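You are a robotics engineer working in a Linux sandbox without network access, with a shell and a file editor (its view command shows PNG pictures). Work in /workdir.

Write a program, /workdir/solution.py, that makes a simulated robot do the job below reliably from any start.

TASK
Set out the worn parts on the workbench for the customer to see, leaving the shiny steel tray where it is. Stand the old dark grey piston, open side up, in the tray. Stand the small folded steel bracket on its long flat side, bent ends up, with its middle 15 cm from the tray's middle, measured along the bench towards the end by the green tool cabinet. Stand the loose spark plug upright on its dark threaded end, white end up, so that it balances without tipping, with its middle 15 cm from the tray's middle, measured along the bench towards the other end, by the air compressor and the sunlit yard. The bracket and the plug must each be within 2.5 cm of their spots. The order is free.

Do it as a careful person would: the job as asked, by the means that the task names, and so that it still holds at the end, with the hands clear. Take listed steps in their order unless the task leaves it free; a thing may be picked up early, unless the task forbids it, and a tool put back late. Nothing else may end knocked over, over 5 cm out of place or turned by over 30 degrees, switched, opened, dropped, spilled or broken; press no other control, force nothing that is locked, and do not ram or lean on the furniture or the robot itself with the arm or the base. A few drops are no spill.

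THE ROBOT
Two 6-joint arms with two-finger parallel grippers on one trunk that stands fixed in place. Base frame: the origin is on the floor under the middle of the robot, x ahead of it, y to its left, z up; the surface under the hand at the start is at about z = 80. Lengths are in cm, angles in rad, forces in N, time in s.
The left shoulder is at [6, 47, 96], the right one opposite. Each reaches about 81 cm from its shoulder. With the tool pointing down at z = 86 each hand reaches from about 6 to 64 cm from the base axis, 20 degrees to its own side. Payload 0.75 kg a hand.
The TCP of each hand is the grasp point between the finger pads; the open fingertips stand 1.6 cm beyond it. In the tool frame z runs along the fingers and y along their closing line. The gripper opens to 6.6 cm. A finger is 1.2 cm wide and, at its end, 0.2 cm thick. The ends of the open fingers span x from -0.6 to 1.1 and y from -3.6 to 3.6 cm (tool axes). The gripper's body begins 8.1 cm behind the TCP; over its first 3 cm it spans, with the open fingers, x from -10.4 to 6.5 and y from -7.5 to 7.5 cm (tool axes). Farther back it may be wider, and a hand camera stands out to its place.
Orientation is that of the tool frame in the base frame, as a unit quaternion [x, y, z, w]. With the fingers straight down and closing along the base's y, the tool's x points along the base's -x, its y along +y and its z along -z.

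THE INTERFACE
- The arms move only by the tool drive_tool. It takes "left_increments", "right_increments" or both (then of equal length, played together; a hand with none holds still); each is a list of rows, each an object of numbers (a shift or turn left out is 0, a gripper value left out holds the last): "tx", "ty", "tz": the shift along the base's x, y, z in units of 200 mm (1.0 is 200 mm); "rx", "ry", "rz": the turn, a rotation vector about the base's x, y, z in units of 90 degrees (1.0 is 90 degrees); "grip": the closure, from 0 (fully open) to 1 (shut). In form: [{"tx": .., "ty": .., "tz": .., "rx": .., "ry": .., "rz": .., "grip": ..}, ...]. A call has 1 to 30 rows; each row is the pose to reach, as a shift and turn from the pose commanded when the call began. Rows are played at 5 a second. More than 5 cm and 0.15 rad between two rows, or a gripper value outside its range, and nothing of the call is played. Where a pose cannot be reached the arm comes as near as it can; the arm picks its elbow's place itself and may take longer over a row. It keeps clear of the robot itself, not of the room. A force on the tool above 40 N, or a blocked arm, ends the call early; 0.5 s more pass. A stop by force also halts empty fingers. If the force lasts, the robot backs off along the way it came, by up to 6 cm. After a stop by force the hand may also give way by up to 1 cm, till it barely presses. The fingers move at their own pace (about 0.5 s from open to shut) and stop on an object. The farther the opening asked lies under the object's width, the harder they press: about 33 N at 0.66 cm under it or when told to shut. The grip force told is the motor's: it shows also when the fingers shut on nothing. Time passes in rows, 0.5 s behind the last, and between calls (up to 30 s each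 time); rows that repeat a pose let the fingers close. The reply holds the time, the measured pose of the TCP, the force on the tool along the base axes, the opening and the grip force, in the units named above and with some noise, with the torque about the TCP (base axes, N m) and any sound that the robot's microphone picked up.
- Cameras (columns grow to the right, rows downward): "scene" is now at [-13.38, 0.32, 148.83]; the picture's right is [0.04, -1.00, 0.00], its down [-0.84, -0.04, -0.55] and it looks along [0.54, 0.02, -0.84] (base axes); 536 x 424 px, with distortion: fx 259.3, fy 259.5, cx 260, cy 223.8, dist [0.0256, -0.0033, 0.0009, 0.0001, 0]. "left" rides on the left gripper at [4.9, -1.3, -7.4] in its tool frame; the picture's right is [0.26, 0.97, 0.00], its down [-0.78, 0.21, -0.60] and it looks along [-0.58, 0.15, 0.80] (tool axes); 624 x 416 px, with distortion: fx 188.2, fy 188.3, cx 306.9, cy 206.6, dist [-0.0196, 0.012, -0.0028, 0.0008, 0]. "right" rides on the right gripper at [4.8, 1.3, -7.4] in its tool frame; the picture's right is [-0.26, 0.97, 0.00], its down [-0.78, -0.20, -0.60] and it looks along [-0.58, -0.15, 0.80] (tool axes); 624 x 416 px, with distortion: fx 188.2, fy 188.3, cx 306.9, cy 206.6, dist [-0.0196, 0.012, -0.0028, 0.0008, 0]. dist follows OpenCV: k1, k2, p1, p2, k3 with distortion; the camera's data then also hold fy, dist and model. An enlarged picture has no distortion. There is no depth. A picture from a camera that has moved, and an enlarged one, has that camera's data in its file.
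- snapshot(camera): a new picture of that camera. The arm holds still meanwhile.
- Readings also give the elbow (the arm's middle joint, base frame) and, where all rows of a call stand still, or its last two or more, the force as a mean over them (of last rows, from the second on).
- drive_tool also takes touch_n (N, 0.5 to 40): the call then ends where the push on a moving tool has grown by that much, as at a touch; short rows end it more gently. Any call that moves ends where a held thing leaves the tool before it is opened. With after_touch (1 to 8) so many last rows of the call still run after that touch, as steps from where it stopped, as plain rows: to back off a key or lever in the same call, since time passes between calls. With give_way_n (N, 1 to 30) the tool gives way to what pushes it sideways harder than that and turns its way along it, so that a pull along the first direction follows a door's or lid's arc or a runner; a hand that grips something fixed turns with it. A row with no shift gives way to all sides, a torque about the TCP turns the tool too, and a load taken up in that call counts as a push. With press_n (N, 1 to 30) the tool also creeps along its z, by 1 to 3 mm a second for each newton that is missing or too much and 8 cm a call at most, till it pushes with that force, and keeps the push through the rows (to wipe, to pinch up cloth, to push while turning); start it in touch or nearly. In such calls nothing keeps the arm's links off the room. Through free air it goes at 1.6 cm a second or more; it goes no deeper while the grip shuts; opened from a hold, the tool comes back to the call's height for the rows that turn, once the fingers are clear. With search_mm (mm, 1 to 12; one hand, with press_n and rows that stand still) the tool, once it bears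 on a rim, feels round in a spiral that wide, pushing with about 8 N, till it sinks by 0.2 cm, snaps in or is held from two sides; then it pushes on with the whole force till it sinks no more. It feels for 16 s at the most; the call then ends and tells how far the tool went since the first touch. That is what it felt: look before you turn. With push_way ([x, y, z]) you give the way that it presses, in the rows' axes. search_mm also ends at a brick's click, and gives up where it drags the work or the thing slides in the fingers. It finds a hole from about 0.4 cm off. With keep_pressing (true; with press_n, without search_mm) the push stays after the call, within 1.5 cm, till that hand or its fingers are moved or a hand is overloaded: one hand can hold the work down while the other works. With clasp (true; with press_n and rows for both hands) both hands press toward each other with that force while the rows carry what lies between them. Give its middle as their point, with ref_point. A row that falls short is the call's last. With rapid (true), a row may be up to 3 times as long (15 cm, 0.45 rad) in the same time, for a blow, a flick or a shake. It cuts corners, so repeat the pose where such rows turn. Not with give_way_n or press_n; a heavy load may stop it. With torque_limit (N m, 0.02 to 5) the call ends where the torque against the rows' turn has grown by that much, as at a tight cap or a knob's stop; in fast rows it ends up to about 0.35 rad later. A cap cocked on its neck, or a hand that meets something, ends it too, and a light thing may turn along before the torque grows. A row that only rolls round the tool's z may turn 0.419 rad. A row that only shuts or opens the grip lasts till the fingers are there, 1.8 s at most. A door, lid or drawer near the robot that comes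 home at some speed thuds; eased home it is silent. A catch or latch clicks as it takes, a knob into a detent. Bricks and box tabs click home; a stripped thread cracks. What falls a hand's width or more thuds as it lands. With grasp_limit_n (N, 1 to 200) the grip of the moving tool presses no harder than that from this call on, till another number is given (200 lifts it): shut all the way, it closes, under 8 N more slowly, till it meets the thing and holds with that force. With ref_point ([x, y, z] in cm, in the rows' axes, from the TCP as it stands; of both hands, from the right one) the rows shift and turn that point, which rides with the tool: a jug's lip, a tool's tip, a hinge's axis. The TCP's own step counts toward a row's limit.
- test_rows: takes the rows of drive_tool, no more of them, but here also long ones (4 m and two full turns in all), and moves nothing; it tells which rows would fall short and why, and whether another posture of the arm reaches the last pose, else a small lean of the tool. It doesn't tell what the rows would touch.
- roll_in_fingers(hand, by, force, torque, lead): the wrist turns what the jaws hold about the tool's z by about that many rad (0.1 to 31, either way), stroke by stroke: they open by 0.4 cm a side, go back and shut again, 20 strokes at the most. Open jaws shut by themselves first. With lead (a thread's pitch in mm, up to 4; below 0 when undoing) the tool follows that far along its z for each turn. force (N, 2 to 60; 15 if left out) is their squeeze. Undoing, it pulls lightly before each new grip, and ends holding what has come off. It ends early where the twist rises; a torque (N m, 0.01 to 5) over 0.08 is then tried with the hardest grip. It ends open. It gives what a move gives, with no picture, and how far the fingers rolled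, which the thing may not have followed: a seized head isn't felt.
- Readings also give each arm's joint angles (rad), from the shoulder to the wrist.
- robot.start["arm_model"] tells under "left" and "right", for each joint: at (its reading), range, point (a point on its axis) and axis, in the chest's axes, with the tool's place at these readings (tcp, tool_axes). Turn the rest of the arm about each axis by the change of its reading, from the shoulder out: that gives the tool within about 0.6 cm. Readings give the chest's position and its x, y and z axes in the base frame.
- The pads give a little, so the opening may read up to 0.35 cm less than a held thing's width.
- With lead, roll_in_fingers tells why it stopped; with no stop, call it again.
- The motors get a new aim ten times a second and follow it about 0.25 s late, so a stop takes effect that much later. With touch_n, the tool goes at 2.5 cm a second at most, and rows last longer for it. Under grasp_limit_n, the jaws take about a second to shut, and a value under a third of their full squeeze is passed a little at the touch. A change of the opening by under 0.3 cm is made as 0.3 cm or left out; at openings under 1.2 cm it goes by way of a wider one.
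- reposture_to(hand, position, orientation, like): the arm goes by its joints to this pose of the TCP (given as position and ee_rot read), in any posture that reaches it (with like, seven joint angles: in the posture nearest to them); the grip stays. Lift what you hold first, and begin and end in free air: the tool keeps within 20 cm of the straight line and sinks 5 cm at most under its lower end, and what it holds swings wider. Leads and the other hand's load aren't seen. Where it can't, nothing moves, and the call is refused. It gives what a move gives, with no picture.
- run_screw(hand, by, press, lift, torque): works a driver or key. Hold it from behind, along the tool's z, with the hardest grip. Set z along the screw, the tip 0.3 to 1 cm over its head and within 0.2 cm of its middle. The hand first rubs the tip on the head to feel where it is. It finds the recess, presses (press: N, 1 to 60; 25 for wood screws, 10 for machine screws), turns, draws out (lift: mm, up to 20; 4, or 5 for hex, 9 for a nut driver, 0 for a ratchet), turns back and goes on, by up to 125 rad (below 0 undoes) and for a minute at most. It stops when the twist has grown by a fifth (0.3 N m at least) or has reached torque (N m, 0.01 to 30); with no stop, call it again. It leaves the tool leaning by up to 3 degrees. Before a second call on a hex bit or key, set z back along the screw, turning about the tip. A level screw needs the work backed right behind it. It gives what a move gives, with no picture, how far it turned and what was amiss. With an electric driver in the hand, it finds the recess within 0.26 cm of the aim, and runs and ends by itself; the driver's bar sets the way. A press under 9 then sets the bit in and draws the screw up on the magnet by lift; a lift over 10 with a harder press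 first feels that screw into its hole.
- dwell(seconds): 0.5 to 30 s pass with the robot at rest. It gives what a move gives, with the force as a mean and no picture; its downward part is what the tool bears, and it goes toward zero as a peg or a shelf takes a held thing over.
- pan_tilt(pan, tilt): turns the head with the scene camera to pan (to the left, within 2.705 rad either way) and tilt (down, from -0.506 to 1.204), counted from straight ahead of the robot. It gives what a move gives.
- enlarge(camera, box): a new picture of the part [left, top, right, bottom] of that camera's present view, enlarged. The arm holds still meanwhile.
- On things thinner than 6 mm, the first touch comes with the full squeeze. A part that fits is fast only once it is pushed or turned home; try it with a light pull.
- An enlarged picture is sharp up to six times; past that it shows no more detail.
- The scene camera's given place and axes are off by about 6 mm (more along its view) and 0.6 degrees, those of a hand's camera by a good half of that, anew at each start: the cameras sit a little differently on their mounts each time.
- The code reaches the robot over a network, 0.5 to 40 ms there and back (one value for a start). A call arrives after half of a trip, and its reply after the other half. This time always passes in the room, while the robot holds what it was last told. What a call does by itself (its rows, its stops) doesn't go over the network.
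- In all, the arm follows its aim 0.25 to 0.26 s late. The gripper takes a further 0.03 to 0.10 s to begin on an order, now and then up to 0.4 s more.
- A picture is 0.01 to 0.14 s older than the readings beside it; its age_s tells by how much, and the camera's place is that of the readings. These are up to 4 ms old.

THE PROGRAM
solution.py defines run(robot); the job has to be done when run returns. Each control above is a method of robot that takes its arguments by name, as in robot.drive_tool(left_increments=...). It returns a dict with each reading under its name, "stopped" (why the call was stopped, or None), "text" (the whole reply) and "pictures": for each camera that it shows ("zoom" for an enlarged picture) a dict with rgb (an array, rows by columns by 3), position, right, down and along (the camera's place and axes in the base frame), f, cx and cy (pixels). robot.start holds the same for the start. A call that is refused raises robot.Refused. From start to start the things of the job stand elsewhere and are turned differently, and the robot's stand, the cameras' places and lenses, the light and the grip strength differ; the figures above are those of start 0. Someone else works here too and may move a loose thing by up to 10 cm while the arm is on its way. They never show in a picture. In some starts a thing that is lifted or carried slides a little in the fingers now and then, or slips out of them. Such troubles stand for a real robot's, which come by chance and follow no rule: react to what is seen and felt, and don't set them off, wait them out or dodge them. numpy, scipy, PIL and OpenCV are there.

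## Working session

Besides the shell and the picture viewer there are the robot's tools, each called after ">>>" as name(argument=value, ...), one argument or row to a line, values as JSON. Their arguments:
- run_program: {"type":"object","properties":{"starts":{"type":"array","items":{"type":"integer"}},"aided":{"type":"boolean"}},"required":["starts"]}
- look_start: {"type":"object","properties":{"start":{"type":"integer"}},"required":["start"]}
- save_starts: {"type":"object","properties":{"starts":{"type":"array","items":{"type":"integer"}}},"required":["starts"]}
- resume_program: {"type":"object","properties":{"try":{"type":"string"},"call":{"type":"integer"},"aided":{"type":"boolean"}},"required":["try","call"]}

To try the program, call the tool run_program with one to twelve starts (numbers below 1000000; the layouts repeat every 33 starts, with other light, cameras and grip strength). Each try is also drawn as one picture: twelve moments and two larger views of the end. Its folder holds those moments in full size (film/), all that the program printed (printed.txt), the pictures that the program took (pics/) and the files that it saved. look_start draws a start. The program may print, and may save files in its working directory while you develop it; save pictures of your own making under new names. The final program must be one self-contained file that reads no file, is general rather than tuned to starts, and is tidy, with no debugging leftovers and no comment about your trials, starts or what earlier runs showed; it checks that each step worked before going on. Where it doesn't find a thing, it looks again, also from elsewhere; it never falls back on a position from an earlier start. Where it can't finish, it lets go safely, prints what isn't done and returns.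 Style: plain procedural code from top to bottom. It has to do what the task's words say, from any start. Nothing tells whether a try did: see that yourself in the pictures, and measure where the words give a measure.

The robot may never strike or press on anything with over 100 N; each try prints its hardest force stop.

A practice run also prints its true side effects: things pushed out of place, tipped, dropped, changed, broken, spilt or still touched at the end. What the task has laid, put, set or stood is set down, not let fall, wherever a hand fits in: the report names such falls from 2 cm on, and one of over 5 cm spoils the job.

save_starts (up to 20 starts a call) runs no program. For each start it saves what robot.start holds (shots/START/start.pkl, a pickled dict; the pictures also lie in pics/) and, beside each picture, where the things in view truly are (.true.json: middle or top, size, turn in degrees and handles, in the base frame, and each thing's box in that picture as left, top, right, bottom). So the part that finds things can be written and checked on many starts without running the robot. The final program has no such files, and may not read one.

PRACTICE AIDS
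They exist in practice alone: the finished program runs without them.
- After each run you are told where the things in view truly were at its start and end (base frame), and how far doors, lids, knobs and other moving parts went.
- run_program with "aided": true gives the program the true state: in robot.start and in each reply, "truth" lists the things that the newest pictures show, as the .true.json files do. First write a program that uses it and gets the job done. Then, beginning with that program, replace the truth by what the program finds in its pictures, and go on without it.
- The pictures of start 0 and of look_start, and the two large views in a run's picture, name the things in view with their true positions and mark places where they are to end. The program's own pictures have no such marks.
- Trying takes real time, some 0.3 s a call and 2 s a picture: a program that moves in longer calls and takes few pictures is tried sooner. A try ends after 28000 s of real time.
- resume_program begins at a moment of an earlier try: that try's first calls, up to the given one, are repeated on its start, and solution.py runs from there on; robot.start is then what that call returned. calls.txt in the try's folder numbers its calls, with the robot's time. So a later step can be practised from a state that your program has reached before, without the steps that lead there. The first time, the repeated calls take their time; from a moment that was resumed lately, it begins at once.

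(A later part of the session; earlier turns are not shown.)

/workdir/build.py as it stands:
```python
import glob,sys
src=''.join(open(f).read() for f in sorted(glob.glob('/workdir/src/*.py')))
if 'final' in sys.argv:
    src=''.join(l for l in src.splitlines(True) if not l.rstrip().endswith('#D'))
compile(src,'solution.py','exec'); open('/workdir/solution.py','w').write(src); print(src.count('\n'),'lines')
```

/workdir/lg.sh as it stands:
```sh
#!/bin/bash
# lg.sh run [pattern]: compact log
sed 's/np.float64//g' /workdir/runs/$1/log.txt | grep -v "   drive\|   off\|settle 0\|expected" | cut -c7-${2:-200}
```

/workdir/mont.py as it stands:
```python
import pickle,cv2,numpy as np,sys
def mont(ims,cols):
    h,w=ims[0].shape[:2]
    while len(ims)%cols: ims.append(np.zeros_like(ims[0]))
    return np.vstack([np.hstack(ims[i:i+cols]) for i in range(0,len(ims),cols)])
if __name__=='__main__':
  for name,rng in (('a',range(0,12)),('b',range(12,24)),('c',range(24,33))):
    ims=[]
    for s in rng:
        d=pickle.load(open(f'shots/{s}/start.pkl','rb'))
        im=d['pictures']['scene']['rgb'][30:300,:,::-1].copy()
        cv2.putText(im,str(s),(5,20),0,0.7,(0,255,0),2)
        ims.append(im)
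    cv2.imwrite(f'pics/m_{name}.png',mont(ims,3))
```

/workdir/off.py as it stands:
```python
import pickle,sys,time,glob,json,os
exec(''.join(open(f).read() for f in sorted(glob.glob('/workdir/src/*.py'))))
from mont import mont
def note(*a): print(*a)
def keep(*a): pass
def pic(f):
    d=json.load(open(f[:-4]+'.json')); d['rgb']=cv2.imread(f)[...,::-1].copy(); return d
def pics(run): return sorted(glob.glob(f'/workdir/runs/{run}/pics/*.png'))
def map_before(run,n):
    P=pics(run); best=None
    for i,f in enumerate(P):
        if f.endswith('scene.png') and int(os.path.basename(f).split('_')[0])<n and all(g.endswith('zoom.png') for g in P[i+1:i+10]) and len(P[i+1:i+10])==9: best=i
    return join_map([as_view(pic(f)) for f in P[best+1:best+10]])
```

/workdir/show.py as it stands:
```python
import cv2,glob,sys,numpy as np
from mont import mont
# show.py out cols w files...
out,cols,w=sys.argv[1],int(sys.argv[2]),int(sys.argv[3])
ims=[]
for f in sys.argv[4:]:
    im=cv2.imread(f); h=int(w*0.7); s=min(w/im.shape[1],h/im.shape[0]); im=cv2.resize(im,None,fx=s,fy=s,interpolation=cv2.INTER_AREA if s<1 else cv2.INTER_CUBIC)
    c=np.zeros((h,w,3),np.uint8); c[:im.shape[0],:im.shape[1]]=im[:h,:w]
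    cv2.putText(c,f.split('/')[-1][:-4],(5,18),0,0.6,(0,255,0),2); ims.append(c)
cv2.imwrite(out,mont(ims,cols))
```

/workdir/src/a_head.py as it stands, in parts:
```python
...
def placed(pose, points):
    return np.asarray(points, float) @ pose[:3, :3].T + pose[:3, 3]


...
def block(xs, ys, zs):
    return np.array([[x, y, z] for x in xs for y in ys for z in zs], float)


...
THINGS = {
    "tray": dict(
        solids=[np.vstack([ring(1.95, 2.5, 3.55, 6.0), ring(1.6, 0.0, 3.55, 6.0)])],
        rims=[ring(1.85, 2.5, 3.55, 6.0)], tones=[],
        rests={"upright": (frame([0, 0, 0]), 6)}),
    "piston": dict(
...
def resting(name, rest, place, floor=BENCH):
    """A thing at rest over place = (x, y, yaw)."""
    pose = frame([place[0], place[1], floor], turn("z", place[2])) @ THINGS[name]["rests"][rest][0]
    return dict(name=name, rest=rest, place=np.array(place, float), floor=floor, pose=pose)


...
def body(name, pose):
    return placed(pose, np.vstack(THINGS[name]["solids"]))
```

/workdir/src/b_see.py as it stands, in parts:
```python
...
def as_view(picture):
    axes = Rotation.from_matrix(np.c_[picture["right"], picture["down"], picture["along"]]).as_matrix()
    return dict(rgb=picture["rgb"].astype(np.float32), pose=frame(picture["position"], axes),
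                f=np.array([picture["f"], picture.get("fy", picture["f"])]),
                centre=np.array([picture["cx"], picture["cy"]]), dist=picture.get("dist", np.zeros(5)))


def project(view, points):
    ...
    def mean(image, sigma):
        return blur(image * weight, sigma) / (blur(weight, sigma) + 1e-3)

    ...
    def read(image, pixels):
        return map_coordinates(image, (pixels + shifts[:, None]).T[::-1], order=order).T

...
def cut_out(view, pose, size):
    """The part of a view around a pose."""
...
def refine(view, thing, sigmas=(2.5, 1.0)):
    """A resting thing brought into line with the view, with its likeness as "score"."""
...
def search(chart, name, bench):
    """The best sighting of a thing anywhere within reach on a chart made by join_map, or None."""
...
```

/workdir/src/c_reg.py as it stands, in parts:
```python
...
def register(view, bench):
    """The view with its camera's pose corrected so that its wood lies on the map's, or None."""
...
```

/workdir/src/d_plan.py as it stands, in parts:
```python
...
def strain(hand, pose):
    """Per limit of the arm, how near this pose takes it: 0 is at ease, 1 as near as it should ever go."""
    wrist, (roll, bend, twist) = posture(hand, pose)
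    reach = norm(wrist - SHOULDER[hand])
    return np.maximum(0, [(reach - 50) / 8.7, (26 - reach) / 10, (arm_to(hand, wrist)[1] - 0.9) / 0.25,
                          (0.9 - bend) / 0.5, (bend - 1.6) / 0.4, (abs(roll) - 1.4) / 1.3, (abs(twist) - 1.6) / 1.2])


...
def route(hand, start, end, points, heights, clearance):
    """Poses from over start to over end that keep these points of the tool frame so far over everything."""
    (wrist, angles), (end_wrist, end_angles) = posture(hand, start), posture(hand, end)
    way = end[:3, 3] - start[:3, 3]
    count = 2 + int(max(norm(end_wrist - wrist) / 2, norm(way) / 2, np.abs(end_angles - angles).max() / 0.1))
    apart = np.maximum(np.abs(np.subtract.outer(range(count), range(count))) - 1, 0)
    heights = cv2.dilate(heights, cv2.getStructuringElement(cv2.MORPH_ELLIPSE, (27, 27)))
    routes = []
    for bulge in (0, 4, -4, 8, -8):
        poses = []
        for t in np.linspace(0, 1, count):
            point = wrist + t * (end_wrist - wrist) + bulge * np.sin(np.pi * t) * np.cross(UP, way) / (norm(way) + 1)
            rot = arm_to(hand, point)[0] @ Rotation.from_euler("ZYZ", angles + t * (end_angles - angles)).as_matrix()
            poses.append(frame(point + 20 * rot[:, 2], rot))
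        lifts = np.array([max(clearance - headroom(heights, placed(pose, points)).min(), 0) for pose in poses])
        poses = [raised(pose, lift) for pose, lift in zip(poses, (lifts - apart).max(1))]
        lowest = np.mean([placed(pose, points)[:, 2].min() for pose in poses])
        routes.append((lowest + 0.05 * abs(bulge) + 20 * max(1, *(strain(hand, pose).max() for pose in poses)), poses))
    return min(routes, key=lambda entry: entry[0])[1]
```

```bash
cd /workdir && python - <<'E'
f='src/d_plan.py'; s=open(f).read()
old=s[s.index('        lowest = np.mean('):]
new='''        lowest = np.mean([placed(pose, points)[:, 2].min() for pose in poses])
        past_front = min(start[0, 3], end[0, 3]) - min(pose[0, 3] for pose in poses)
        worst = max(1, *(strain(hand, pose).max() for pose in poses))
        routes.append((lowest + 0.05 * abs(bulge) + 0.3 * past_front + 20 * worst, poses))
    return min(routes, key=lambda entry: entry[0])[1]
'''
open(f,'w').write(s.replace(old,new))
E
python build.py; python t_plan.py 0 2 4 9 11 22
```

```text
981 lines
0 | r 0.4 l20>l20 dx-0 h5 s0.3 | l 1.2 l15>l15 dx-0 h3 s0.7 | r 2.3 l-25>l65 dx-2 h3 s0.6 2
2 | r 1.7 l40>l40 dx0 h5 s0.9 | l 1.2 l15>l15 dx-0 h3 s0.6 | r 2.5 l-20>l70 dx-0 h3 s0.5 1
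4 | r 1.5 l30>l30 dx-0 h5 s1.0 | l 1.3 l25>l25 dx0 h3 s0.6 | r 2.1 l-25>l65 dx-1 h3 s0.5 1
9 | r 0.4 l20>l20 dx0 h5 s0.4 | l 1.2 l20>l20 dx0 h3 s0.7 | r 2.6 l-20>l70 dx-0 h4 s0.6 2
11 | r 0.4 l20>l20 dx0 h5 s0.3 | l 0.7 l15>l15 dx0 h3 s0.4 | r 2.6 l-20>l70 dx-0 h3 s0.6 2
22 | r 1.0 l30>l30 dx0 h6 s0.5 | l 0.8 l20>l20 dx-0 h3 s0.4 | r 2.2 l-25>l65 dx-1 h3 s0.4 1
```

>>> run_program(
  starts=[3,7,18,35,37,42],
)

```text
start 3: the program ran to its end; ended at 425 s after 332 calls; force stops 2, the hardest at 50 N; side effects: none; picture: runs/010_start3/film.png
truly, at the start (base frame, cm): old piston middle [31.0, 0.9, 81.8], turned -86.0 degrees; bolt dish top [60.5, 4.0, 80.4], turned -90.0 degrees; steel bracket middle [29.3, 17.5, 81.0], turned -90.0 degrees; workbench top [73.0, 22.5, 80.0], turned -90.0 degrees; old spark plug middle [36.4, -8.0, 80.8], turned -90.0 degrees; spark plug middle [65.0, 52.0, 91.2], turned -90.0 degrees; parts tray middle [60.5, 4.0, 81.2], turned -90.0 degrees; right bench drawer middle [38.9, -2.5, 67.0], slid to 0.0 (shut 0.0, open 34.0); left bench drawer middle [38.9, 50.5, 67.0], slid to 0.0 (shut 0.0, open 34.0)
truly, at the end (base frame, cm): old piston middle [60.5, 4.2, 82.2], turned -105.0 degrees; bolt dish top [60.5, 4.0, 80.4], turned -90.0 degrees; steel bracket middle [60.4, 18.8, 81.0], turned -76.0 degrees; workbench top [73.0, 22.5, 80.0], turned -90.0 degrees; old spark plug middle [59.8, -13.0, 83.3], turned 45.0 degrees
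truly, parts that move: right bench drawer slides from 0 (shut) to 340 (open) mm: 0 at the start, 0 to 0 on the way, 0 at the end; left bench drawer slides from 0 (shut) to 340 (open) mm: 0 at the start, 0 to 0 on the way, 0 at the end
the left arm was stopped: stopped in row 1 (left hand): the force on the tool passed i
the left arm was stopped: stopped in row 1 (left hand): the force on the tool passed i
the plug slid in the fingers
the plug could not be made out in the fingers
the plug could not be made out in the fingers
the plug could not be made out in the fingers
the plug could not be made out in the fingers
Not done: plug

start 7: the program ran to its end; ended at 462 s after 363 calls; force stops 0; side effects: none; picture: runs/010_start7/film.png
truly, at the start (base frame, cm): old piston middle [47.0, -11.9, 81.8], turned -153.0 degrees; bolt dish top [61.5, -9.5, 80.4], turned -90.0 degrees; steel bracket middle [36.4, 8.3, 81.0], turned -90.0 degrees; workbench top [73.0, 7.5, 80.0], turned -90.0 degrees; old spark plug middle [36.4, -23.0, 80.8], turned -90.0 degrees; parts tray middle [61.5, -9.5, 81.2], turned -90.0 degrees; right bench drawer middle [38.9, -17.5, 67.0], slid to 0.0 (shut 0.0, open 34.0); left bench drawer middle [38.9, 35.5, 67.0], slid to 0.0 (shut 0.0, open 34.0); scouring pad middle [80.0, -30.0, 81.0]
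truly, at the end (base frame, cm): old piston middle [61.2, -9.7, 82.2], turned -108.0 degrees; bolt dish top [61.2, -9.8, 80.4], turned -89.0 degrees; steel bracket middle [61.5, 4.9, 81.0], turned -44.0 degrees; workbench top [73.0, 7.5, 80.0], turned -90.0 degrees; old spark plug middle [61.2, -24.4, 83.3], turned 46.0 degrees; left bench drawer middle [38.9, 35.5, 67.0], slid to 0.0 (shut 0.0, open 34.0)
truly, parts that move: right bench drawer slides from 0 (shut) to 340 (open) mm: 0 at the start, 0 to 0 on the way, 0 at the end; left bench drawer slides from 0 (shut) to 340 (open) mm: 0 at the start, 0 to 0 on the way, 0 at the end
the bracket slipped out of the fingers
the bracket slid in the fingers
the bracket is not as expected
the plug slid in the fingers
All three parts stand on their spots.

start 18: the program ran to its end; ended at 1726 s after 846 calls; force stops 1, the hardest at 40 N; side effects: old bracket was dropped, not set down; picture: runs/010_start18/film.png
truly, at the start (base frame, cm): old piston middle [39.9, -6.7, 81.8], turned -153.0 degrees; bolt dish top [63.2, -5.5, 80.4], turned -90.0 degrees; steel bracket middle [40.2, 9.4, 81.0], turned -90.0 degrees; workbench top [73.0, 12.5, 80.0], turned -90.0 degrees; old spark plug middle [36.4, -18.0, 80.8], turned -90.0 degrees; right bench drawer middle [38.9, -12.5, 67.0], slid to 0.0 (shut 0.0, open 34.0); parts tray middle [63.2, -5.5, 81.2], turned -90.0 degrees
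truly, at the end (base frame, cm): old piston middle [63.2, -5.5, 82.2], turned -114.0 degrees; bolt dish top [63.2, -5.5, 80.4], turned -90.0 degrees; steel bracket middle [74.8, 6.1, 81.0], turned -103.0 degrees; workbench top [73.0, 12.5, 80.0], turned -90.0 degrees; old spark plug middle [64.6, -16.4, 80.8], turned -27.0 degrees; left bench drawer middle [38.9, 40.5, 67.0], slid to 0.0 (shut 0.0, open 34.0)
truly, parts that move: right bench drawer slides from 0 (shut) to 340 (open) mm: 0 at the start, 0 to 0 on the way, 0 at the end; left bench drawer slides from 0 (shut) to 340 (open) mm: 0 at the start, 0 to 0 on the way, 0 at the end
the piston slid in the fingers
the piston slid in the fingers
the piston is not as expected
the bracket slid in the fingers
the bracket slid in the fingers
the bracket slid in the fingers
the bracket slid in the fingers
the bracket slid in the fingers
the bracket slid in the fingers
the bracket is not as expected
the plug slid in the fingers
the right arm was stopped: stopped in row 1 (right hand): the force on the tool passed 
the plug slid in the fingers
the plug could not be made out in the fingers
the plug could not be made out in the fingers
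the plug could not be made out in the fingers
the plug does not stand plumb
the bracket is not as expected
the bracket is not as expected
the bracket is not as expected
the bracket is not as expected
Not done: bracket, plug

start 35: the program ran to its end; ended at 919 s after 691 calls; force stops 1, the hardest at 40 N; side effects: none; picture: runs/010_start35/film.png
truly, at the start (base frame, cm): old piston middle [44.0, 8.1, 81.8], turned 87.0 degrees; bolt dish top [52.6, -10.4, 80.4], turned -90.0 degrees; steel bracket middle [24.4, 11.4, 81.0], turned -90.0 degrees; workbench top [73.0, 17.5, 80.0], turned -90.0 degrees; old spark plug middle [36.4, -13.0, 80.8], turned -90.0 degrees; parts tray middle [52.6, -10.4, 81.2], turned -90.0 degrees; right bench drawer middle [38.9, -7.5, 67.0], slid to 0.0 (shut 0.0, open 34.0)
truly, at the end (base frame, cm): old piston middle [52.3, -10.8, 82.2], turned 48.0 degrees; bolt dish top [52.5, -10.5, 80.4], turned -90.0 degrees; steel bracket middle [52.6, 4.4, 81.0], turned -76.0 degrees; workbench top [73.0, 17.5, 80.0], turned -90.0 degrees; old spark plug middle [52.7, -25.3, 83.3], turned 59.0 degrees; left bench drawer middle [38.9, 45.5, 67.0], slid to 0.0 (shut 0.0, open 34.0)
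truly, parts that move: right bench drawer slides from 0 (shut) to 340 (open) mm: 0 at the start, 0 to 0 on the way, 0 at the end; left bench drawer slides from 0 (shut) to 340 (open) mm: 0 at the start, 0 to 0 on the way, 0 at the end
the bracket slid in the fingers
the bracket slid in the fingers
the bracket slid in the fingers
the plug slid in the fingers
the plug does not stand plumb
the plug slid in the fingers
the plug slid in the fingers
the plug slid in the fingers
the right arm was stopped: stopped in row 1 (right hand): the force on the tool passed 
the plug slid in the fingers
the plug is not as expected
the bracket slid in the fingers
the bracket slipped out of the fingers
the bracket slid in the fingers
the plug is not as expected
the bracket is not as expected
All three parts stand on their spots.

start 37: the program ran to its end; ended at 361 s after 268 calls; force stops 0; side effects: none; picture: runs/010_start37/film.png
truly, at the start (base frame, cm): old piston middle [45.3, 5.0, 81.8], turned 85.0 degrees; bolt dish top [57.2, -10.8, 80.4], turned -90.0 degrees; steel bracket middle [36.8, 11.3, 81.0], turned -90.0 degrees; workbench top [73.0, 17.5, 80.0], turned -90.0 degrees; old spark plug middle [36.4, -13.0, 80.8], turned -90.0 degrees; parts tray middle [57.2, -10.8, 81.2], turned -90.0 degrees; right bench drawer middle [38.9, -7.5, 67.0], slid to 0.0 (shut 0.0, open 34.0)
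truly, at the end (base frame, cm): old piston middle [56.9, -10.6, 82.2], turned 69.0 degrees; bolt dish top [56.9, -10.7, 80.4], turned -90.0 degrees; steel bracket middle [56.1, 5.8, 81.0], turned -61.0 degrees; workbench top [73.0, 17.5, 80.0], turned -90.0 degrees; old spark plug middle [54.8, -30.5, 83.3], turned 46.0 degrees
truly, parts that move: right bench drawer slides from 0 (shut) to 340 (open) mm: 0 at the start, 0 to 0 on the way, 0 at the end; left bench drawer slides from 0 (shut) to 340 (open) mm: 0 at the start, 0 to 0 on the way, 0 at the end
the plug slid in the fingers
the plug could not be made out in the fingers
the plug could not be made out in the fingers
the plug could not be made out in the fingers
the plug could not be made out in the fingers
Not done: plug

start 42: the program ran to its end; ended at 417 s after 316 calls; force stops 0; side effects: none; picture: runs/010_start42/film.png
truly, at the start (base frame, cm): old piston middle [33.2, -5.6, 81.8], turned -25.0 degrees; bolt dish top [53.0, -13.8, 80.4], turned -90.0 degrees; steel bracket middle [32.3, 4.7, 81.0], turned -90.0 degrees; workbench top [78.0, 12.5, 80.0], turned -90.0 degrees; old spark plug middle [41.4, -18.0, 80.8], turned -90.0 degrees; parts tray middle [53.0, -13.8, 81.2], turned -90.0 degrees; right bench drawer middle [43.9, -12.5, 67.0], slid to 0.0 (shut 0.0, open 34.0)
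truly, at the end (base frame, cm): old piston middle [52.7, -14.1, 82.2], turned -28.0 degrees; bolt dish top [52.8, -14.3, 80.4], turned -90.0 degrees; steel bracket middle [51.7, 1.9, 81.0], turned -46.0 degrees; workbench top [78.0, 12.5, 80.0], turned -90.0 degrees; old spark plug middle [51.4, -35.9, 83.3], turned 61.0 degrees
truly, parts that move: right bench drawer slides from 0 (shut) to 340 (open) mm: 0 at the start, 0 to 0 on the way, 0 at the end; left bench drawer slides from 0 (shut) to 340 (open) mm: 0 at the start, 0 to 0 on the way, 0 at the end
the bracket slid in the fingers
the plug slid in the fingers
the plug could not be made out in the fingers
the plug could not be made out in the fingers
the plug could not be made out in the fingers
the plug could not be made out in the fingers
Not done: plug
```

```bash
cd /workdir && ./lg.sh 010_start42 170 | grep -v "search\|settle\|travel" | sed -n 1,100p; ls runs/010_start42/k*load* | wc -l;  python show.py /tmp/a.png 6 260 $(ls runs/010_start42/k*load_{br,pl}* runs/010_start42/k*{near,far}* | sort | head -30)
```

```text
survey {'tray': ('up', [52.85, -13.28, -0.0], (0.89)), 'piston': ('up', [33.14, -5.13, 0.0], (0.83)), 'bracket': ('up', [32.33, 5.15, 90.46], (0.82)), 'plug': ('lyi
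PLAN piston ('right', 'up', [52.8, -13.3, 0.0], 'lean', (20.0), (20.0), (0.4))
 calibrate right [ 0.16  0.13 -0.3 ] [ 0.22  0.91 -0.2  -0.82]
  locate (261, 308) change [ 0.42 -0.82  0.02 -1.03  4.3  -1.56]
  seen piston [5.12 3.29 0.  ] 0.6
  locate (186, 222) change [ 0.03 -0.13 -0.04 -0.03  0.03 -0.18]
  seen piston [0.02 0.03 0.  ] 0.87
  lowered -0.01
  at pick [-0.12 -0.1   0.01  0.12 -0.08 -0.2 ]
  locate (98, 118) change [ 0.04  0.12 -0.2   0.22  0.15  0.24]
  load [-0.02 -0.05 -0.04  0.01] 0.71 px 1.43
  locate (132, 180) change [-0.18  0.26  0.11  0.51  0.08  0.03]
  load [-0.03 -0.05 -0.02  0.  ] 0.7 px 1.44
  locate (166, 211) change [-0.18  0.09  0.04  0.47  0.09  0.11]
  load [-0.05 -0.05  0.01  0.  ] 0.66 px 1.29
  locate (213, 213) change [ 0.07 -0.07 -0.11  0.33 -0.1   0.05]
  load [-0.01 -0.05 -0.06  0.  ] 0.74 px 1.62
  locate (153, 153) change [-0.01 -0.    0.04  0.12 -0.05 -0.03]
  load [-0.02 -0.06 -0.04  0.  ] 0.73 px 1.54
  locate (89, 95) change [ 0.08 -0.05 -0.08 -0.1  -0.15 -0.18]
  load [-0.03 -0.05 -0.05 -0.  ] 0.7 px 1.57
  lowered -0.07
  locate (44, 47) change [ 0.06  0.03  0.01 -0.42 -0.27 -0.7 ]
  seen piston [-0.07 -0.16  0.  ] 0.76
survey {'tray': ('up', [52.65, -13.72, -0.0], (0.89)), 'piston': ('up', [52.71, -13.6, 0.0], (0.81)), 'bracket': ('up', [32.3, 5.15, 90.02], (0.82)), 'plug': ('lyin
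PLAN bracket ('left', 'up', [52.7, 1.3, 135.0], 'lean', (20.0), (20.0), (1.12))
 calibrate left [ 0.4   0.35 -0.11] [-0.24  0.98  0.26 -1.08]
  locate (216, 245) change [-0.31  0.2   0.13 -1.34 -0.76  4.22]
  seen bracket [ 0.03 -0.31 -0.54] 0.65
  locate (155, 176) change [ 0.04  0.03  0.03  0.08 -0.11  0.05]
  seen bracket [ 0.   -0.11 -0.48] 0.59
  lowered 0.07
  at pick [-0.04  0.1  -0.07 -0.16  0.05 -0.75]
  locate (127, 155) change [-0.06 -0.07 -0.15 -0.03  0.08 -0.12]
    other [-0.61  0.02 -1.65  0.25] 0.66
  load [ 0.57  0.07 -0.43 -0.01] 0.48 px 19.82
PLAN bracket None
SETBACK the bracket slid in the fingers
  lowered -0.04
survey {'tray': ('up', [52.65, -13.72, -0.01], (0.89)), 'piston': ('up', [52.71, -13.6, 0.0], (0.81)), 'bracket': ('up', [33.2, 4.25, 90.03], (0.81)), 'plug': ('lyi
PLAN bracket ('left', 'up', [52.7, 1.3, 135.0], 'lean', (20.0), (20.0), (1.36))
  locate (226, 250) change [0.03 0.   0.1  0.12 0.01 0.12]
  seen bracket [-0.1  -1.5  -0.76] 0.56
  locate (141, 177) change [-0.01  0.02 -0.   -0.06  0.04 -0.07]
  seen bracket [0.01 0.04 0.97] 0.54
  lowered 0.08
  at pick [-0.06  0.16 -0.08  0.07 -0.01  0.46]
  locate (122, 156) change [-0.06 -0.09 -0.11 -0.13 -0.03  0.12]
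  load [-0.5   0.02  0.18  0.13] 0.64 px 5.61
  locate (217, 252) change [-0.07  0.01  0.2  -0.45  0.42 -0.36]
  load [-0.55  0.    0.2   0.13] 0.62 px 5.99
  locate (193, 219) change [ 0.06 -0.03 -0.02 -0.42  0.22  0.07]
  load [-0.51 -0.01  0.16  0.13] 0.55 px 5.82
  locate (186, 229) change [-0.1   0.01  0.07 -0.55  0.36 -0.57]
  load [-0.32 -0.05 -0.25  0.16] 0.56 px 6.29
  locate (186, 222) change [ 0.01 -0.06  0.03 -0.12  0.13  0.13]
  load [-0.47 -0.03  0.02  0.16] 0.56 px 6.48
  locate (159, 198) change [ 0.1  -0.01 -0.02  0.04 -0.02  0.17]
  load [-0.46 -0.03 -0.03  0.16] 0.56 px 6.57
  lowered -0.01
  locate (123, 137) change [-0.    0.03 -0.01 -0.1  -0.05 -0.14]
  seen bracket [ 0.38 -0.41 -0.62] 0.45
survey {'tray': ('up', [52.65, -13.72, -0.01], (0.89)), 'piston': ('up', [52.71, -13.6, 0.0], (0.81)), 'bracket': ('up', [51.76, 2.5, 134.59], (0.79)), 'plug': ('ly
PLAN plug ('right', 'up', [52.6, -28.7, 90.0], 'lean', (20.0), (70.0), (2.63))
  locate (414, 470) change [-0.13  0.72  1.01  3.93  0.47  1.62]
  seen plug [0.02 0.02 0.  ] 0.7
  locate (210, 238) change [-0.03  0.03 -0.03 -0.39  0.1  -0.27]
  seen plug [ 0.   -0.01 -0.27] 0.72
  lowered 0.12
  at pick [-0.13 -0.05 -0.12 -0.16  0.71  0.1 ]
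  locate (248, 279) change [-0.04 -0.03 -0.11  0.11  0.08  0.09]
    other [ 0.18 -0.37  1.58 -0.08] 0.51
  load [-0.27 -0.4   2.25  0.11] 0.5 px 11.59
  locate (266, 343) change [ 0.04  0.09  0.19  0.73 -0.82 -0.87]
    other [-0.41 -0.41  2.76  0.2 ] 0.49
  load [-0.3  -0.43  2.59  0.12] 0.49 px 13.04
  locate (239, 292) change [ 0.13  0.04  0.17  1.24 -0.74 -0.78]
    other [-0.57 -0.31  2.88  0.35] 0.47
  load [-0.1  -0.41  2.28  0.03] 0.49 px 12.53
  locate (216, 256) change [ 0.14 -0.01  0.18  0.8  -0.81 -0.68]
    other [-0.56 -0.3   2.69  0.35] 0.45
  load [-0.27 -0.39  2.39  0.12] 0.47 px 12.37
  locate (163, 197) change [ 0.04 -0.02  0.09  0.89 -0.78 -0.87]
    other [-0.38 -0.27  1.81  0.18] 0.48
  load [ 0.12 -0.35  1.59 -0.06] 0.47 px 10.46
  locate (139, 165) change [ 0.2  -0.01  0.11  0.55 -0.75 -0.83]
  load [ 0.03 -0.1   0.06 -0.02] 0.54 px 1.78
  locate (124, 146) change [ 0.05 -0.09  0.02  0.57 -0.84 -0.95]
  load [-0.09 -0.09  0.17  0.05] 0.54 px 1.83
  locate (107, 122) change [ 0.16 -0.07  0.09  0.3  -0.71 -1.16]
  load [-0.27 -0.26  1.57  0.11] 0.52 px 7.97
  locate (97, 104) change [ 0.14 -0.11 -0.04 -0.02 -0.52 -1.14]
    other [-0.69 -0.15  2.48  0.46] 0.43
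  load [ 0.11 -0.08 -0.05 -0.05] 0.48 px 1.6
  locate (76, 83) change [ 0.1  -0.15  0.    0.17 -0.58 -1.27]
    other [-3.44 -0.13 -0.41  1.44] 0.4
  load [-0.21 -0.35  1.7   0.09] 0.35 px 9.5
  locate (77, 77) change [ 0.01  0.03  0.09 -0.62 -0.37 -0.97]
    other [-3.59 -0.28  0.47  1.46] 0.43
  load [-1.33 -1.34  6.42 -0.01] 0.34 px 17.99
33
```

View /tmp/a.png

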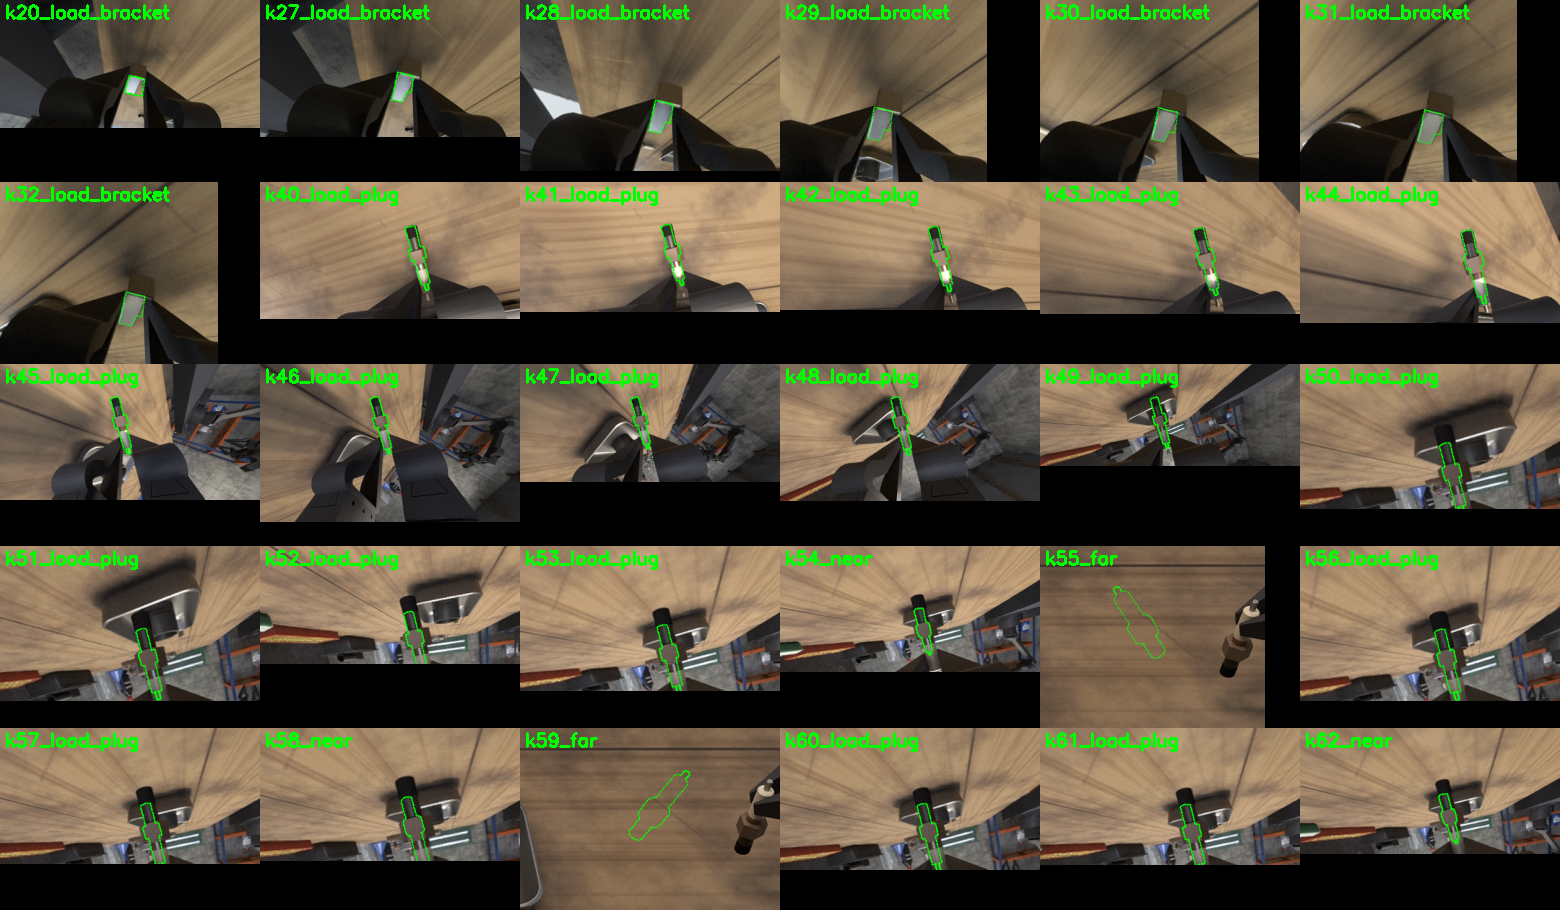

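```bash
cd /workdir && ./lg.sh 010_start18 130 | grep -v "search\|settle\|travel" | sed -n 2,34p; echo; grep -n -B7 -A1 "stopped in row" runs/010_start3/log.txt | cut -c10-170 | head -24; python show.py /tmp/a.png 6 260 $(ls runs/010_start18/k*{load,seen}_piston* | sort | head -12) $(ls runs/010_start42/k*seen_bracket* runs/010_start7/k*seen_bracket* | head -12)
```

```text
PLAN piston ('right', 'up', [64.5, -6.3, 30.0], 'lean', (50.0), (50.0), (3.23))
 calibrate right [-0.14 -0.17  0.23] [-0.16 -0.66  0.15  0.59]
  locate (171, 193) change [ 0.73 -0.    0.86 -0.37 -2.61  1.45]
  seen piston [0.01 0.   0.  ] 0.83
  locate (128, 153) change [ 0.04 -0.08 -0.09 -0.02  0.01  0.18]
  seen piston [ 0.01 -0.05  0.  ] 0.87
  lowered 0.08
  at pick [-0.08 -0.27 -0.08 -0.67  0.44  0.29]
  locate (84, 98) change [ 0.09  0.   -0.16 -0.29  0.15 -0.1 ]
  load [-0.06  0.22 -0.1   0.06] 0.63 px 5.87
  locate (147, 150) change [ 0.05 -0.12  0.03 -0.73  0.09 -0.32]
  load [-0.08  0.24 -0.07  0.06] 0.62 px 6.43
  locate (200, 203) change [ 0.03  0.    0.   -0.72  0.35 -0.24]
  load [-0.17  0.24 -0.37 -0.05] 0.66 px 9.47
  locate (177, 178) change [ 0.02 -0.06 -0.09 -0.45  0.51 -0.02]
  load [-1.37  0.52  0.92 -0.01] 0.57 px 22.35
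PLAN piston ('right', 'up', [32.0, -6.0, 0.0], 'lean', (41.0), (50.0), (4.53))
SETBACK (held) the piston slid in the fingers
  locate (174, 175) change [ 0.09  0.02 -0.    0.09 -0.02  0.03]
  load [ 0.01  0.01 -0.    0.  ] 0.58 px 0.17
  locate (99, 102) change [ 0.04 -0.   -0.04  0.45 -0.29  0.15]
  load [ 0.01  0.02 -0.04  0.  ] 0.67 px 0.52
  locate (156, 163) change [-0.    0.01  0.15  0.24 -0.24 -0.06]
  load [-0.01  0.01 -0.08 -0.09] 0.64 px 3.93
  locate (105, 133) change [-0.12  0.02  0.02  0.49 -0.36  0.16]
  load [ 0.07  0.01 -0.14 -0.09] 0.64 px 3.63
  locate (87, 122) change [-0.09  0.08 -0.    0.29 -0.01  0.09]
  load [ 0.04  0.01 -0.09 -0.09] 0.58 px 3.57
  locate (74, 100) change [-0.23  0.14  0.09  0.81 -0.12  0.46]
  load [-0.15  0.07  0.12 -0.06] 0.57 px 3.62
  locate (54, 84) change [-0.04 -0.   -0.04 -0.11 -0.08  0.01]
  load [-0.05  0.02  0.05 -0.05] 0.58 px 2.03
  lowered 0.37

    drive l 1 [ 0.03 -0.34 -0.7   0.    0.    0.  ] -> [30.52 20.47 82.48] w 3.98 F [-7.5, 7.2, 4.1]   []
   settle 1 [-0.03  0.04 -0.03 -0.13  0.28  0.06]
    drive l 1 [ 0.   0.  -0.5  0.   0.   0. ] -> [30.63 20.36 82.12] w 4.0 F [-5.8, 6.8, 10.1]   []
    drive l 1 [ 0.   0.  -0.2  0.   0.   0. ] -> [30.64 20.35 82.12] w 4.05 F [-4.4, 7.3, 13.3]   []
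    drive l 1 [ 0.   0.  -0.2  0.   0.   0. ] -> [30.67 20.35 82.11] w 4.07 F [-3.9, 7.1, 16.1]   []
   lowered 0.16
   at pick [-0.18  0.16 -0.16  0.2   0.57  0.75]
    drive l 5 [0. 0. 0. 0. 0. 0.] -> [30.44 20.28 82.08] w 1.85 F [-0.8, -0.9, -2.3]  stopped in row 1 (left hand): the force on the tool passed its limit at 40 
 SETBACK the left arm was stopped: stopped in row 1 (left hand): the force on the tool passed i
    drive l 5 [0. 0. 0. 0. 0. 0.] -> [30.08 20.25 82.11] w 6.44 F [-6.3, 2.8, 4.6]   []

    drive l 1 [ 0.    0.   -0.48  0.    0.    0.  ] -> [30.73 20.26 82.48] w 4.0 F [1.4, 0.0, -2.3]   []
    drive l 1 [ 0.   0.  -0.5  0.   0.   0. ] -> [30.97 20.02 82.57] w 4.0 F [-0.8, 1.7, 4.4]   []
    drive l 1 [ 0.   0.  -0.5  0.   0.   0. ] -> [31.09 19.93 82.36] w 4.0 F [-0.3, 0.6, 6.2]   []
    drive l 1 [ 0.    0.   -0.42  0.    0.    0.  ] -> [31.14 19.87 82.06] w 4.03 F [0.1, 2.0, 12.0]   []
    drive l 1 [ 0.   0.  -0.2  0.   0.   0. ] -> [31.16 19.86 82.06] w 4.05 F [-0.2, 4.3, 17.1]   []
   lowered 0.12
   at pick [-0.54  0.58 -0.12  1.09  1.24  0.37]
    drive l 5 [0. 0. 0. 0. 0. 0.] -> [30.62 19.81 82.04] w 2.03 F [1.4, -0.5, -0.1]  stopped in row 1 (left hand): the force on the tool passed its limit at 50 N
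 SETBACK the left arm was stopped: stopped in row 1 (left hand): the force on the tool passed i
    drive l 5 [0. 0. 0. 0. 0. 0.] -> [30.64 19.81 82.05] w 6.54 F [2.5, -1.6, -0.2]   []
```

View /tmp/a.png

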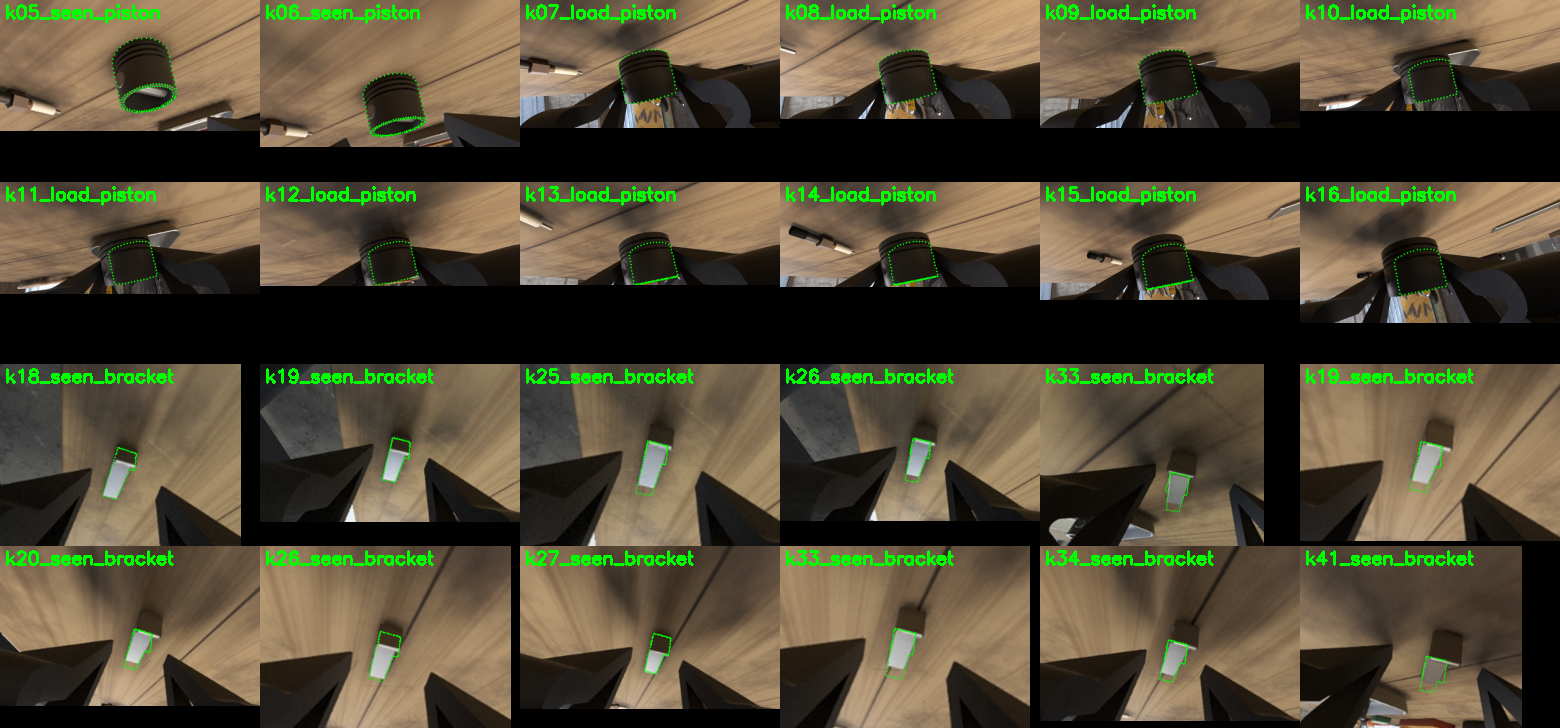

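```bash
cd /workdir && cat > t_br.py <<'E'
exec(open('off.py').read())
import re
# collect hand views of the resting bracket (first sighting in each run) with registered poses
data=[]
for run in ['009_start1','009_start3','009_start6','009_start7','009_start8','009_start10','009_start18','009_start24','010_start3','010_start7','010_start18','010_start35','010_start37','010_start42']:
    log=open(f'runs/{run}/log.txt').read()
    P=[f for f in pics(run) if f.endswith('left.png') and not os.path.basename(f).startswith('000')]
    m=re.search(r"'bracket': \('up', \[(.*?)\]",log); place=[float(x) for x in m[1].split(',')]
    n=0
    for f in P:
        v=as_view(pic(f))
        d=np.r_[place[:2],80]-v['pose'][:3,3]
        if norm(d)>21 or d@v['pose'][:3,2]<0.8*norm(d): continue
        B=map_before(run,int(os.path.basename(f)[:3]))
        t=refine(B,resting('bracket','upright',place))
        if t['score']<0.7: continue
        r=register(v,B)
        if r is None: continue
        data.append((run,os.path.basename(f),cut_out(r,t['pose'],11),t,cut_out(B,t['pose'],11))); n+=1
        for k in ('wood','top','texture'): data[-1][4].pop(k)
        if n==2: break
pickle.dump(data,open('/tmp/br.pkl','wb')); print(len(data),[(d[0][4:],d[1][:3]) for d in data])
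E
timeout 570 python t_br.py
```

```text
26 [('start1', '029'), ('start1', '036'), ('start3', '120'), ('start3', '124'), ('start6', '091'), ('start6', '095'), ('start7', '220'), ('start7', '222'), ('start8', '035'), ('start8', '043'), ('start10', '117'), ('start10', '130'), ('start18', '216'), ('start18', '222'), ('start3', '103'), ('start3', '106'), ('start7', '108'), ('start7', '111'), ('start18', '261'), ('start18', '264'), ('start35', '104'), ('start35', '110'), ('start37', '103'), ('start37', '105'), ('start42', '107'), ('start42', '109')]
```

```bash
cd /workdir && cat > t_br2.py <<'E'
exec(open('off.py').read())
data=pickle.load(open('/tmp/br.pkl','rb'))
ims=[]
for i in (0,1,3,5,9,11,13,25):
    run,f,v,t,B=data[i]
    p=project(v,body('bracket',t['pose'])); lo=np.maximum(p.min(0)-20,0).astype(int); hi=(p.max(0)+20).astype(int)
    im=v['rgb'][lo[1]:hi[1],lo[0]:hi[0],::-1]; k=400/max(im.shape[:2]); im=cv2.resize((255*(im/255)**0.7).astype(np.uint8),None,fx=k,fy=k,interpolation=cv2.INTER_CUBIC)
    for q in p: cv2.circle(im,tuple(((q-lo+0.5)*k-0.5).round().astype(int).tolist()),2,(0,255,0),-1)
    c=np.zeros((400,400,3),np.uint8); c[:im.shape[0],:im.shape[1]]=im[:400,:400]; ims.append(c)
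cv2.imwrite('/tmp/a.png',mont(ims,4))
E
python t_br2.py; python - <<'E'
import json
print([x for x in json.load(open('/workdir/shots/0/pics/000_scene.true.json'))['things'] if 'bracket' in x['name']])
E
```

```text
[{'name': 'steel bracket', 'centre': [27.9, 10.2, 81.0], 'size': [7.0, 1.8, 2.0], 'yaw': -90.0, 'tilt': 0, 'foot_top_z': [80.0, 82.0], 'box': [217, 230, 241, 238]}]
```

View /tmp/a.png

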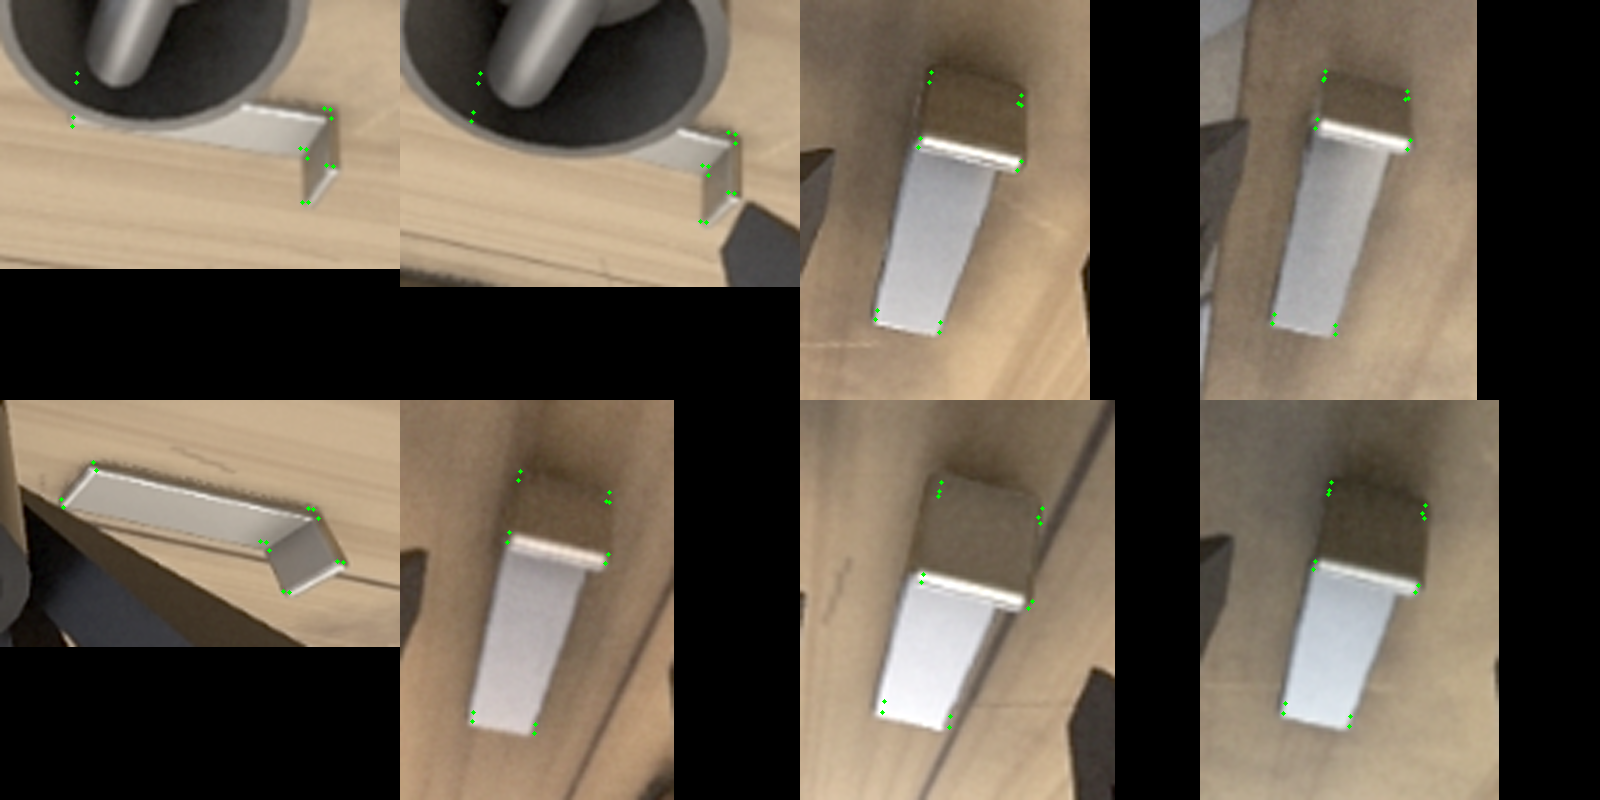

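```bash
cd /workdir && cat > t_br3.py <<'E'
exec(open('off.py').read())
data=pickle.load(open('/tmp/br.pkl','rb'))
K=THINGS['bracket']; rim=block((3.15,3.35),(-0.8,0.8),[1.8])
t0=list(K['tones'])
for label,rims,tones in (('old',[],t0),('rim',[rim],t0),('rim+tone',[rim],t0+[(3.25,y,1.8,1) for y in (-0.4,0.4)])):
    K['rims'],K['tones']=rims,tones
    for sig in ((2.5,1),(4,2,1)):
        errs=[];sc=[]
        for run,f,v,t,B in data[2:]:
            for d in ((0,0,0),(0.3,-0.8,3),(-0.3,0.8,-3)):
                r=refine(v,resting('bracket','upright',t['place']+d),sig); errs.append(norm((r['place']-t['place'])[:2])); sc.append(r['score'])
        errs=np.array(errs).reshape(-1,3); sc=np.array(sc).reshape(-1,3)
        print(label,sig,'bad',(errs>0.6).sum(0),'med',np.median(errs),'score',np.percentile(sc[:,0],(0,10,50)),'bad scores',np.round(sc[errs>0.6],2)[:8])
    hs=[(refine(B,t)['score'],refine(B,resting('bracket','upright',t['place']+[0,0,180]))['score']) for run,f,v,t,B in data[::2]]
    print('  head',np.array(hs).mean(0),'margin',np.sort(-np.diff(hs).ravel())[:4])
E
python t_br3.py
```

```text
old (2.5, 1) bad [2 3 2] med 0.19519513122885968 score [0.47 0.52 0.62] bad scores [0.51 0.57 0.57 0.57 0.56 0.56 0.55]
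old (4, 2, 1) bad [5 6 7] med 0.23867412863929094 score [0.47 0.55 0.62] bad scores [0.51 0.58 0.58 0.58 0.58 0.58 0.53 0.54]
  head [0.82 0.76] margin [0.04 0.05 0.05 0.05]
rim (2.5, 1) bad [0 0 0] med 0.11171534147029563 score [0.48 0.5  0.58] bad scores []
rim (4, 2, 1) bad [0 0 0] med 0.11659281882292294 score [0.48 0.5  0.58] bad scores []
  head [0.8  0.67] margin [0.1  0.1  0.12 0.12]
rim+tone (2.5, 1) bad [0 0 0] med 0.09041908872094347 score [0.51 0.52 0.57] bad scores []
rim+tone (4, 2, 1) bad [0 0 0] med 0.09062136705091571 score [0.51 0.52 0.57] bad scores []
  head [0.77 0.63] margin [0.1  0.12 0.12 0.12]
```

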